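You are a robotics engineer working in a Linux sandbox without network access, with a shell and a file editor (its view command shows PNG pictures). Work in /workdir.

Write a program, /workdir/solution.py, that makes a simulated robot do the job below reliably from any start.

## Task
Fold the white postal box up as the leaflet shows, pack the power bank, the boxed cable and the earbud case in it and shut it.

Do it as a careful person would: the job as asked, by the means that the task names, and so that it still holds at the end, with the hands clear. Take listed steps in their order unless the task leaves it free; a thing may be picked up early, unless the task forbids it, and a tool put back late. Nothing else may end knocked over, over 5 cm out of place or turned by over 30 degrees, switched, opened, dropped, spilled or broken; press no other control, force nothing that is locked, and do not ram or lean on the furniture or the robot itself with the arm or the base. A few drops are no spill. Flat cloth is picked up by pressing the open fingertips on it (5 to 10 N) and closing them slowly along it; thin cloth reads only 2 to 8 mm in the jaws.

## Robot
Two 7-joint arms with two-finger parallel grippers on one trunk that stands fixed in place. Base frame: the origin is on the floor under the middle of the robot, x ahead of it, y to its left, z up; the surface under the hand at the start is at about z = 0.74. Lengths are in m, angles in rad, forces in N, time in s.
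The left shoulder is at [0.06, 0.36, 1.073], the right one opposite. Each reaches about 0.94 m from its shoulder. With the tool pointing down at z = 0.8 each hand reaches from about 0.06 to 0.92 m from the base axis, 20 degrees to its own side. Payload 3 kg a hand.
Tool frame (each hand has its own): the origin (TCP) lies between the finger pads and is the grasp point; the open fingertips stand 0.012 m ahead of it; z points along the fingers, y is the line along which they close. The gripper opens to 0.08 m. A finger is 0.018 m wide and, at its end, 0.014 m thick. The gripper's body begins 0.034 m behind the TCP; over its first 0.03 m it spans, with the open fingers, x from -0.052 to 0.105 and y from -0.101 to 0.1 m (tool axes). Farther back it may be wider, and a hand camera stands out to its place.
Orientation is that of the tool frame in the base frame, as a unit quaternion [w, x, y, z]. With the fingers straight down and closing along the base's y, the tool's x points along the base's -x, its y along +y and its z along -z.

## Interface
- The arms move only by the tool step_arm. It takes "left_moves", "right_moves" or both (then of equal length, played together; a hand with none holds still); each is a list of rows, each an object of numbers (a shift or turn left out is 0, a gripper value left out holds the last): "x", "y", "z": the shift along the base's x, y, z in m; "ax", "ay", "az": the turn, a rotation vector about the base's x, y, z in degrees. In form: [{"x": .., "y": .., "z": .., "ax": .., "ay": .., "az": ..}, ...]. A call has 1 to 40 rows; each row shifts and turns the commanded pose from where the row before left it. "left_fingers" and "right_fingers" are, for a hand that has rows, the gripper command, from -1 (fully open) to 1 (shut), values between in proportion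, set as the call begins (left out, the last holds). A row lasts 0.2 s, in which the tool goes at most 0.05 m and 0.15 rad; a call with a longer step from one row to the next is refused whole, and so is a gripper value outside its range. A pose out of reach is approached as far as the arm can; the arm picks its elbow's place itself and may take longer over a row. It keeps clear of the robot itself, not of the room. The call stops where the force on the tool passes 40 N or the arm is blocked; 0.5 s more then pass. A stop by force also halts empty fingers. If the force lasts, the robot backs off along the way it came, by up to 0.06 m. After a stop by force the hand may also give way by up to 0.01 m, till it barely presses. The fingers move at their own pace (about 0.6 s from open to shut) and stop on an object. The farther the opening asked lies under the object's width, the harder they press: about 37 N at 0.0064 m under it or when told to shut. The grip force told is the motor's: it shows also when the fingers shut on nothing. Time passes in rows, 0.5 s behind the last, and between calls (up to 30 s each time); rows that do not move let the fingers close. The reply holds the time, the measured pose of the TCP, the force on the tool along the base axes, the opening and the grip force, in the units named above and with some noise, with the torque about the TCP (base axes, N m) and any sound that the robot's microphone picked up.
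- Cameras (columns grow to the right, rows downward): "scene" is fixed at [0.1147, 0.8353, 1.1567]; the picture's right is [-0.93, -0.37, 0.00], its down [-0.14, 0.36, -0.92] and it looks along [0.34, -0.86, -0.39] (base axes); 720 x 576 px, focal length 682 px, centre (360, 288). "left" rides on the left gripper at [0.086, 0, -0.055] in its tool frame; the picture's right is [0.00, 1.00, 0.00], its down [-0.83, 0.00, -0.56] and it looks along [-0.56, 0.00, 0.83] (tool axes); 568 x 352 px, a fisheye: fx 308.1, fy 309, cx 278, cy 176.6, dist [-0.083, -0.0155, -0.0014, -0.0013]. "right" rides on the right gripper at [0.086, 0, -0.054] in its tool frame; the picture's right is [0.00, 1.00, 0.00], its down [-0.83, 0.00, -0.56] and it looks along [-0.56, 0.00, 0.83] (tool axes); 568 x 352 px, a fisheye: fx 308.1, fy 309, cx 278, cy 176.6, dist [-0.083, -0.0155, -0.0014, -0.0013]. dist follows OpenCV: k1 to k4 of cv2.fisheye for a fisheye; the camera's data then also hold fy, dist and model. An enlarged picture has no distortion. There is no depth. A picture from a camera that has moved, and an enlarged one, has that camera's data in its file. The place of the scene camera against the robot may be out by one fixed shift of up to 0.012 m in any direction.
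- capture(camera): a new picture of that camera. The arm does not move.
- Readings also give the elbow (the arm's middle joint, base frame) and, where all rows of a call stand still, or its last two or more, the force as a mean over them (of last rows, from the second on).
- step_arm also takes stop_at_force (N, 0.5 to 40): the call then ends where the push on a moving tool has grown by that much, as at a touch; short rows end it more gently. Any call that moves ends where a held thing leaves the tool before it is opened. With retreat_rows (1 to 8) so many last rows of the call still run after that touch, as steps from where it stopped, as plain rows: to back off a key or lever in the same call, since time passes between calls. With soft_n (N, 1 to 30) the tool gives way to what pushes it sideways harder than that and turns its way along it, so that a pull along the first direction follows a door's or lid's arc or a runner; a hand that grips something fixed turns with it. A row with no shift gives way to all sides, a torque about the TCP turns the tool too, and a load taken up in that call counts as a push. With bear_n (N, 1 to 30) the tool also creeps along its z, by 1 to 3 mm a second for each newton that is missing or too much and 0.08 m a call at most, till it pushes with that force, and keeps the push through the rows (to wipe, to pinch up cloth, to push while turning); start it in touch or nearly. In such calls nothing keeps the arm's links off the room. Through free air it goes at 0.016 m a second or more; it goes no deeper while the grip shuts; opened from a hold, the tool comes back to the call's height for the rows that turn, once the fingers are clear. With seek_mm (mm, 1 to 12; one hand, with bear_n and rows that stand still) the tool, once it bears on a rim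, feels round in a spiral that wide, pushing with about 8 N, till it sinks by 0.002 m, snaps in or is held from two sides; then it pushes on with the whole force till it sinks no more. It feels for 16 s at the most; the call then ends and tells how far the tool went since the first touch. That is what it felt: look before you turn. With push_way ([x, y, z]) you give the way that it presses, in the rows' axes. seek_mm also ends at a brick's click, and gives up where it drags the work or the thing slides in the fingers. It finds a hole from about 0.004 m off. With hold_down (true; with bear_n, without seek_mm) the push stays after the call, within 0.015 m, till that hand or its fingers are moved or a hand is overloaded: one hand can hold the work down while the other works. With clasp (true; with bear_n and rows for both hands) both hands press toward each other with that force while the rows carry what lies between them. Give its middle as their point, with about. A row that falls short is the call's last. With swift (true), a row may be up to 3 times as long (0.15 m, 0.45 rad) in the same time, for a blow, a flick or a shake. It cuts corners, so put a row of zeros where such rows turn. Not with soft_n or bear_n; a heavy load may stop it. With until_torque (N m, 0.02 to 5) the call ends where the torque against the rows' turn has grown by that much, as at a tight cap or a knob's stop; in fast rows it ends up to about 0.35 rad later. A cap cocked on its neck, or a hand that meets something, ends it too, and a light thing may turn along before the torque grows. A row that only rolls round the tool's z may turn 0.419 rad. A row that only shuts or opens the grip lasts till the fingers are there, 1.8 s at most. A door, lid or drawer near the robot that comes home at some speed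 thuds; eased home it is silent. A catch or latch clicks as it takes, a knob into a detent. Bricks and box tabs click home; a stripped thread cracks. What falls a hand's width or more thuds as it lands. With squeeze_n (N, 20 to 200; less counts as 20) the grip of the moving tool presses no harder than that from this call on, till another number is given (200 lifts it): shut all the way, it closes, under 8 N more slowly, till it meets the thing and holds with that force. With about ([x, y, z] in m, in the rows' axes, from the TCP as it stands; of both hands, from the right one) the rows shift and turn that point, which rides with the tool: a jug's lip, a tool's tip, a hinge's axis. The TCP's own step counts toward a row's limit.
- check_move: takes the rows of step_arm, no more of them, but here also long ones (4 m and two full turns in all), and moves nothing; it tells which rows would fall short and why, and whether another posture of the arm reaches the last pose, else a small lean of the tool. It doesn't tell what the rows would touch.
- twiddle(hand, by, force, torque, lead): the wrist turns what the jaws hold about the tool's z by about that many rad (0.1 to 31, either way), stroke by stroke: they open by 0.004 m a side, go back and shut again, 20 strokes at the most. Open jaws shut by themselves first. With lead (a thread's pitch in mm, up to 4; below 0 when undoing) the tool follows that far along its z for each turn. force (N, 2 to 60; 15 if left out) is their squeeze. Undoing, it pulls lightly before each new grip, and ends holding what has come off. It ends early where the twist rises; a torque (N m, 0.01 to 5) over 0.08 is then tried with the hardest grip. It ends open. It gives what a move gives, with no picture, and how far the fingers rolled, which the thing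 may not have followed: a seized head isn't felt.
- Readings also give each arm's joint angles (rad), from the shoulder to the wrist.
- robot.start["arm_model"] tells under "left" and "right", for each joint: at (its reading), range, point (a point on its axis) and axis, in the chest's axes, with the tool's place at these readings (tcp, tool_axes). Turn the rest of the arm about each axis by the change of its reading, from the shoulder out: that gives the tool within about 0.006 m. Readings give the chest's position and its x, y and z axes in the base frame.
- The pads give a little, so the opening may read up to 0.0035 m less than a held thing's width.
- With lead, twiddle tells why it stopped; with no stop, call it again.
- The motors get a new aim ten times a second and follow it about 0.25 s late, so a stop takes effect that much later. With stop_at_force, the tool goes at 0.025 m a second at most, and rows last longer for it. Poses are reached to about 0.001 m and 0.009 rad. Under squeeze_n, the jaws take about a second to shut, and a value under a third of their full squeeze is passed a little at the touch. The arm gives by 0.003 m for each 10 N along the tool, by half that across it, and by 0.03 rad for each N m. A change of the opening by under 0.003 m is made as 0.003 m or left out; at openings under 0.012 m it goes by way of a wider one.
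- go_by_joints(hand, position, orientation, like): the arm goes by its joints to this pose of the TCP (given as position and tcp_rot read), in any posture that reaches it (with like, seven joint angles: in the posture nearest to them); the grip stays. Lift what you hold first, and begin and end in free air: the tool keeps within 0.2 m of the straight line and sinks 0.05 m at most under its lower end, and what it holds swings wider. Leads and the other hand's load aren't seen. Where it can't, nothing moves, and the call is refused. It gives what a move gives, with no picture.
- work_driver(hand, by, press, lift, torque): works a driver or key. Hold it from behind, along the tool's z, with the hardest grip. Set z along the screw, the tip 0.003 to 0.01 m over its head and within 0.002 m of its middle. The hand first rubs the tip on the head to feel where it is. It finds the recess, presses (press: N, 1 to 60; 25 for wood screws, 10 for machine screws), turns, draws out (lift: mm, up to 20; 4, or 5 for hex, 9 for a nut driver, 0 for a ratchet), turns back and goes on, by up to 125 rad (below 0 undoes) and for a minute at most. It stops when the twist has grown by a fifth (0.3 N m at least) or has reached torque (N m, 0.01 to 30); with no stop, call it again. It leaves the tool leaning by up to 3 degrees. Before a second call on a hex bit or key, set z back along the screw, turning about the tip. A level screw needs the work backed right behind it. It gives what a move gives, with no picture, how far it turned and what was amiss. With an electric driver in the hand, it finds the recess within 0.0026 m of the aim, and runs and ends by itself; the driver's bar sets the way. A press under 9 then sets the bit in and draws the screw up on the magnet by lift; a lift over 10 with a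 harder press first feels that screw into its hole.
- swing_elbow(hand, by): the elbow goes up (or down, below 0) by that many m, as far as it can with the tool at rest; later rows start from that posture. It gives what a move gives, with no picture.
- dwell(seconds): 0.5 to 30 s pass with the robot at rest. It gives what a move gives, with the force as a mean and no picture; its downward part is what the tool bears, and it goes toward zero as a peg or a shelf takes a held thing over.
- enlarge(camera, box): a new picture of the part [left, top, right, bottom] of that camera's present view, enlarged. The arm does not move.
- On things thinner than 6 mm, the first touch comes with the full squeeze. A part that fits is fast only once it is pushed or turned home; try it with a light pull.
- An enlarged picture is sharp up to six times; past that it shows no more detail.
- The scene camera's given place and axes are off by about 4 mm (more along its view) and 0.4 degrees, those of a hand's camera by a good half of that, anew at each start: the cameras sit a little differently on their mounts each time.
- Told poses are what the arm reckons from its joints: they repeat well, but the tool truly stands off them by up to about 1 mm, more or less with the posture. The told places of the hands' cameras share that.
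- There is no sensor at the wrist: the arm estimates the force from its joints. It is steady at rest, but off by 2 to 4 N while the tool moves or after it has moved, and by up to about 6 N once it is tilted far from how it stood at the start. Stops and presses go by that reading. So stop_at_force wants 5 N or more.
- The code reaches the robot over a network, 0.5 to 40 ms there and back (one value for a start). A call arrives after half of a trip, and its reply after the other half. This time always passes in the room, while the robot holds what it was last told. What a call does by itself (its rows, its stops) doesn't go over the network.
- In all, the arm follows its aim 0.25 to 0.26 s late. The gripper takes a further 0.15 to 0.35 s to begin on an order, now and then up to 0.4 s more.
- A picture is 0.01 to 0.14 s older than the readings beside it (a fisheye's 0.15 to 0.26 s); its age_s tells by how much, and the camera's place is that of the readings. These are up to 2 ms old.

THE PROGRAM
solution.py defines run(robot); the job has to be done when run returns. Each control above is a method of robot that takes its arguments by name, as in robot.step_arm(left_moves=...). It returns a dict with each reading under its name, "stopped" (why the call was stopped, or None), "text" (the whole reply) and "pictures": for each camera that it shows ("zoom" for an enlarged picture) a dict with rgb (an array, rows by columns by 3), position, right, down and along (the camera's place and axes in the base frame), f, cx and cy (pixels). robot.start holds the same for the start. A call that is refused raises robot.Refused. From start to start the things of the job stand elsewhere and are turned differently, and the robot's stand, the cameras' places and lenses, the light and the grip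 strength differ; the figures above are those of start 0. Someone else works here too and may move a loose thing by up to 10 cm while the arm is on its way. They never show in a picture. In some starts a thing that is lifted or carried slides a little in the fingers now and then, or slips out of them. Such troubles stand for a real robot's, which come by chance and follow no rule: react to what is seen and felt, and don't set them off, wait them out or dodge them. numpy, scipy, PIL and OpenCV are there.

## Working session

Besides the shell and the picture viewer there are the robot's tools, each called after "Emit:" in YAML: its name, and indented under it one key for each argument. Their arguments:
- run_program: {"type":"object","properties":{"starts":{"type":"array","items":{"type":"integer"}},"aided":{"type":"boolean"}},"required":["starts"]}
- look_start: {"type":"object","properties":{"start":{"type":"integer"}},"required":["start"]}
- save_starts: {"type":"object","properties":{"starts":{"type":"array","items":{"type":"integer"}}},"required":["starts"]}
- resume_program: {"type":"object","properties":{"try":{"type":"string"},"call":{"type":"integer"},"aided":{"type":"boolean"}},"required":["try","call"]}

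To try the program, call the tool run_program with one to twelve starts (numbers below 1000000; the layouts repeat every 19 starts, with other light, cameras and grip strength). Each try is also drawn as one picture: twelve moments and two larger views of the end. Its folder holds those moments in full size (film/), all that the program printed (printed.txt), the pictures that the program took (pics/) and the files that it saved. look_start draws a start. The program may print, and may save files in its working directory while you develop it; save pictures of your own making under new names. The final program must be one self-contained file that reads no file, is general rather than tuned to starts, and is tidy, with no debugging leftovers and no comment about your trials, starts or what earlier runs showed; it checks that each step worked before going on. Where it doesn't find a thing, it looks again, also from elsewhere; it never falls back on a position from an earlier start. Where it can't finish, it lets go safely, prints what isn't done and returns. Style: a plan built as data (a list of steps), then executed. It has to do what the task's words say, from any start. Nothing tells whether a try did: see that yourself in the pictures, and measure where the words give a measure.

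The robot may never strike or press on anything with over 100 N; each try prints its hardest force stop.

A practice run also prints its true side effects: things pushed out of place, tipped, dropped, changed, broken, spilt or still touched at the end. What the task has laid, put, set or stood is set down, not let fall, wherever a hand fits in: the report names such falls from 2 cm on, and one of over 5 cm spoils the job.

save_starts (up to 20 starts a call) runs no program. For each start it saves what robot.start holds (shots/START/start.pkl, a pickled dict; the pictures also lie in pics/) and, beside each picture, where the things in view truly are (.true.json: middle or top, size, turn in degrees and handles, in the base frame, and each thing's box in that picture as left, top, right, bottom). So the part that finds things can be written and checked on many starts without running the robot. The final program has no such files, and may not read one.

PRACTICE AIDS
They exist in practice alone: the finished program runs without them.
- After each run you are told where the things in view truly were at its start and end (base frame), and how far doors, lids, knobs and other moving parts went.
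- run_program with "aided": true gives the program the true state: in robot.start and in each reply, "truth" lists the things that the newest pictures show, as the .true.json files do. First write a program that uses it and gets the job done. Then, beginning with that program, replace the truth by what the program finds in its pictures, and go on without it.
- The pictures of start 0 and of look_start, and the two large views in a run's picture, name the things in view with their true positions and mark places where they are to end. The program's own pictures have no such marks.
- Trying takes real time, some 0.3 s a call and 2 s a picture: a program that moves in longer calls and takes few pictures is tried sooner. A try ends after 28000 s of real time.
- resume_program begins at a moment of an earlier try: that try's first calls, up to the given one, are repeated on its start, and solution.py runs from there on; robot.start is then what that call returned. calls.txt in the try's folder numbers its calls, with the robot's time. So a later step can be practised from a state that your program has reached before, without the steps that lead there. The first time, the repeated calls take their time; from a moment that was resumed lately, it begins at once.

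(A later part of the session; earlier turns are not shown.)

View /workdir/pics/t.png

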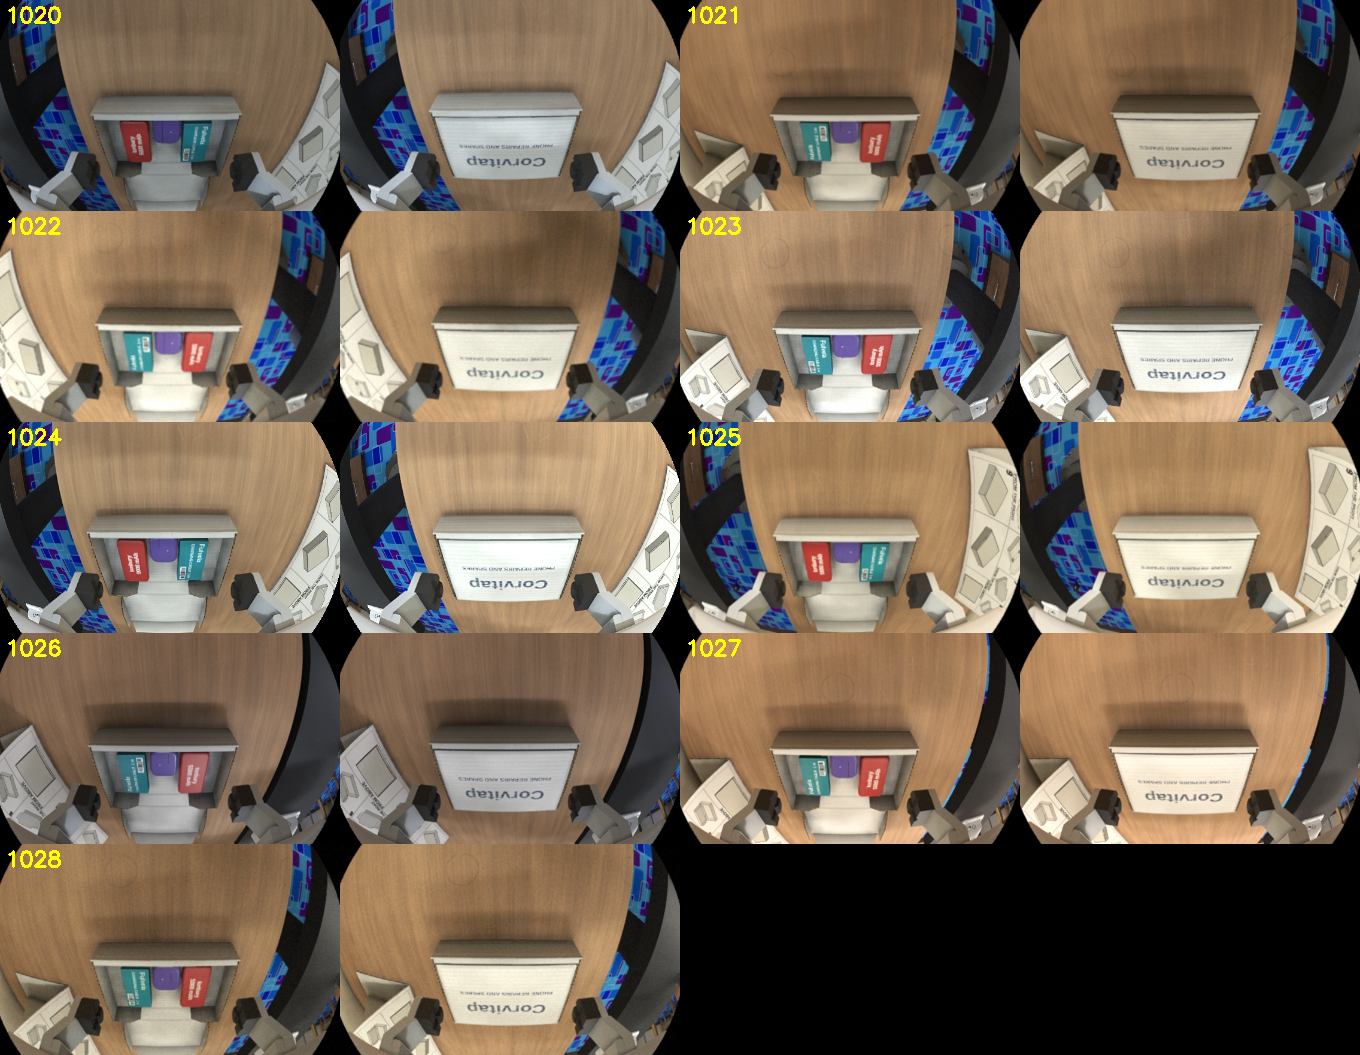

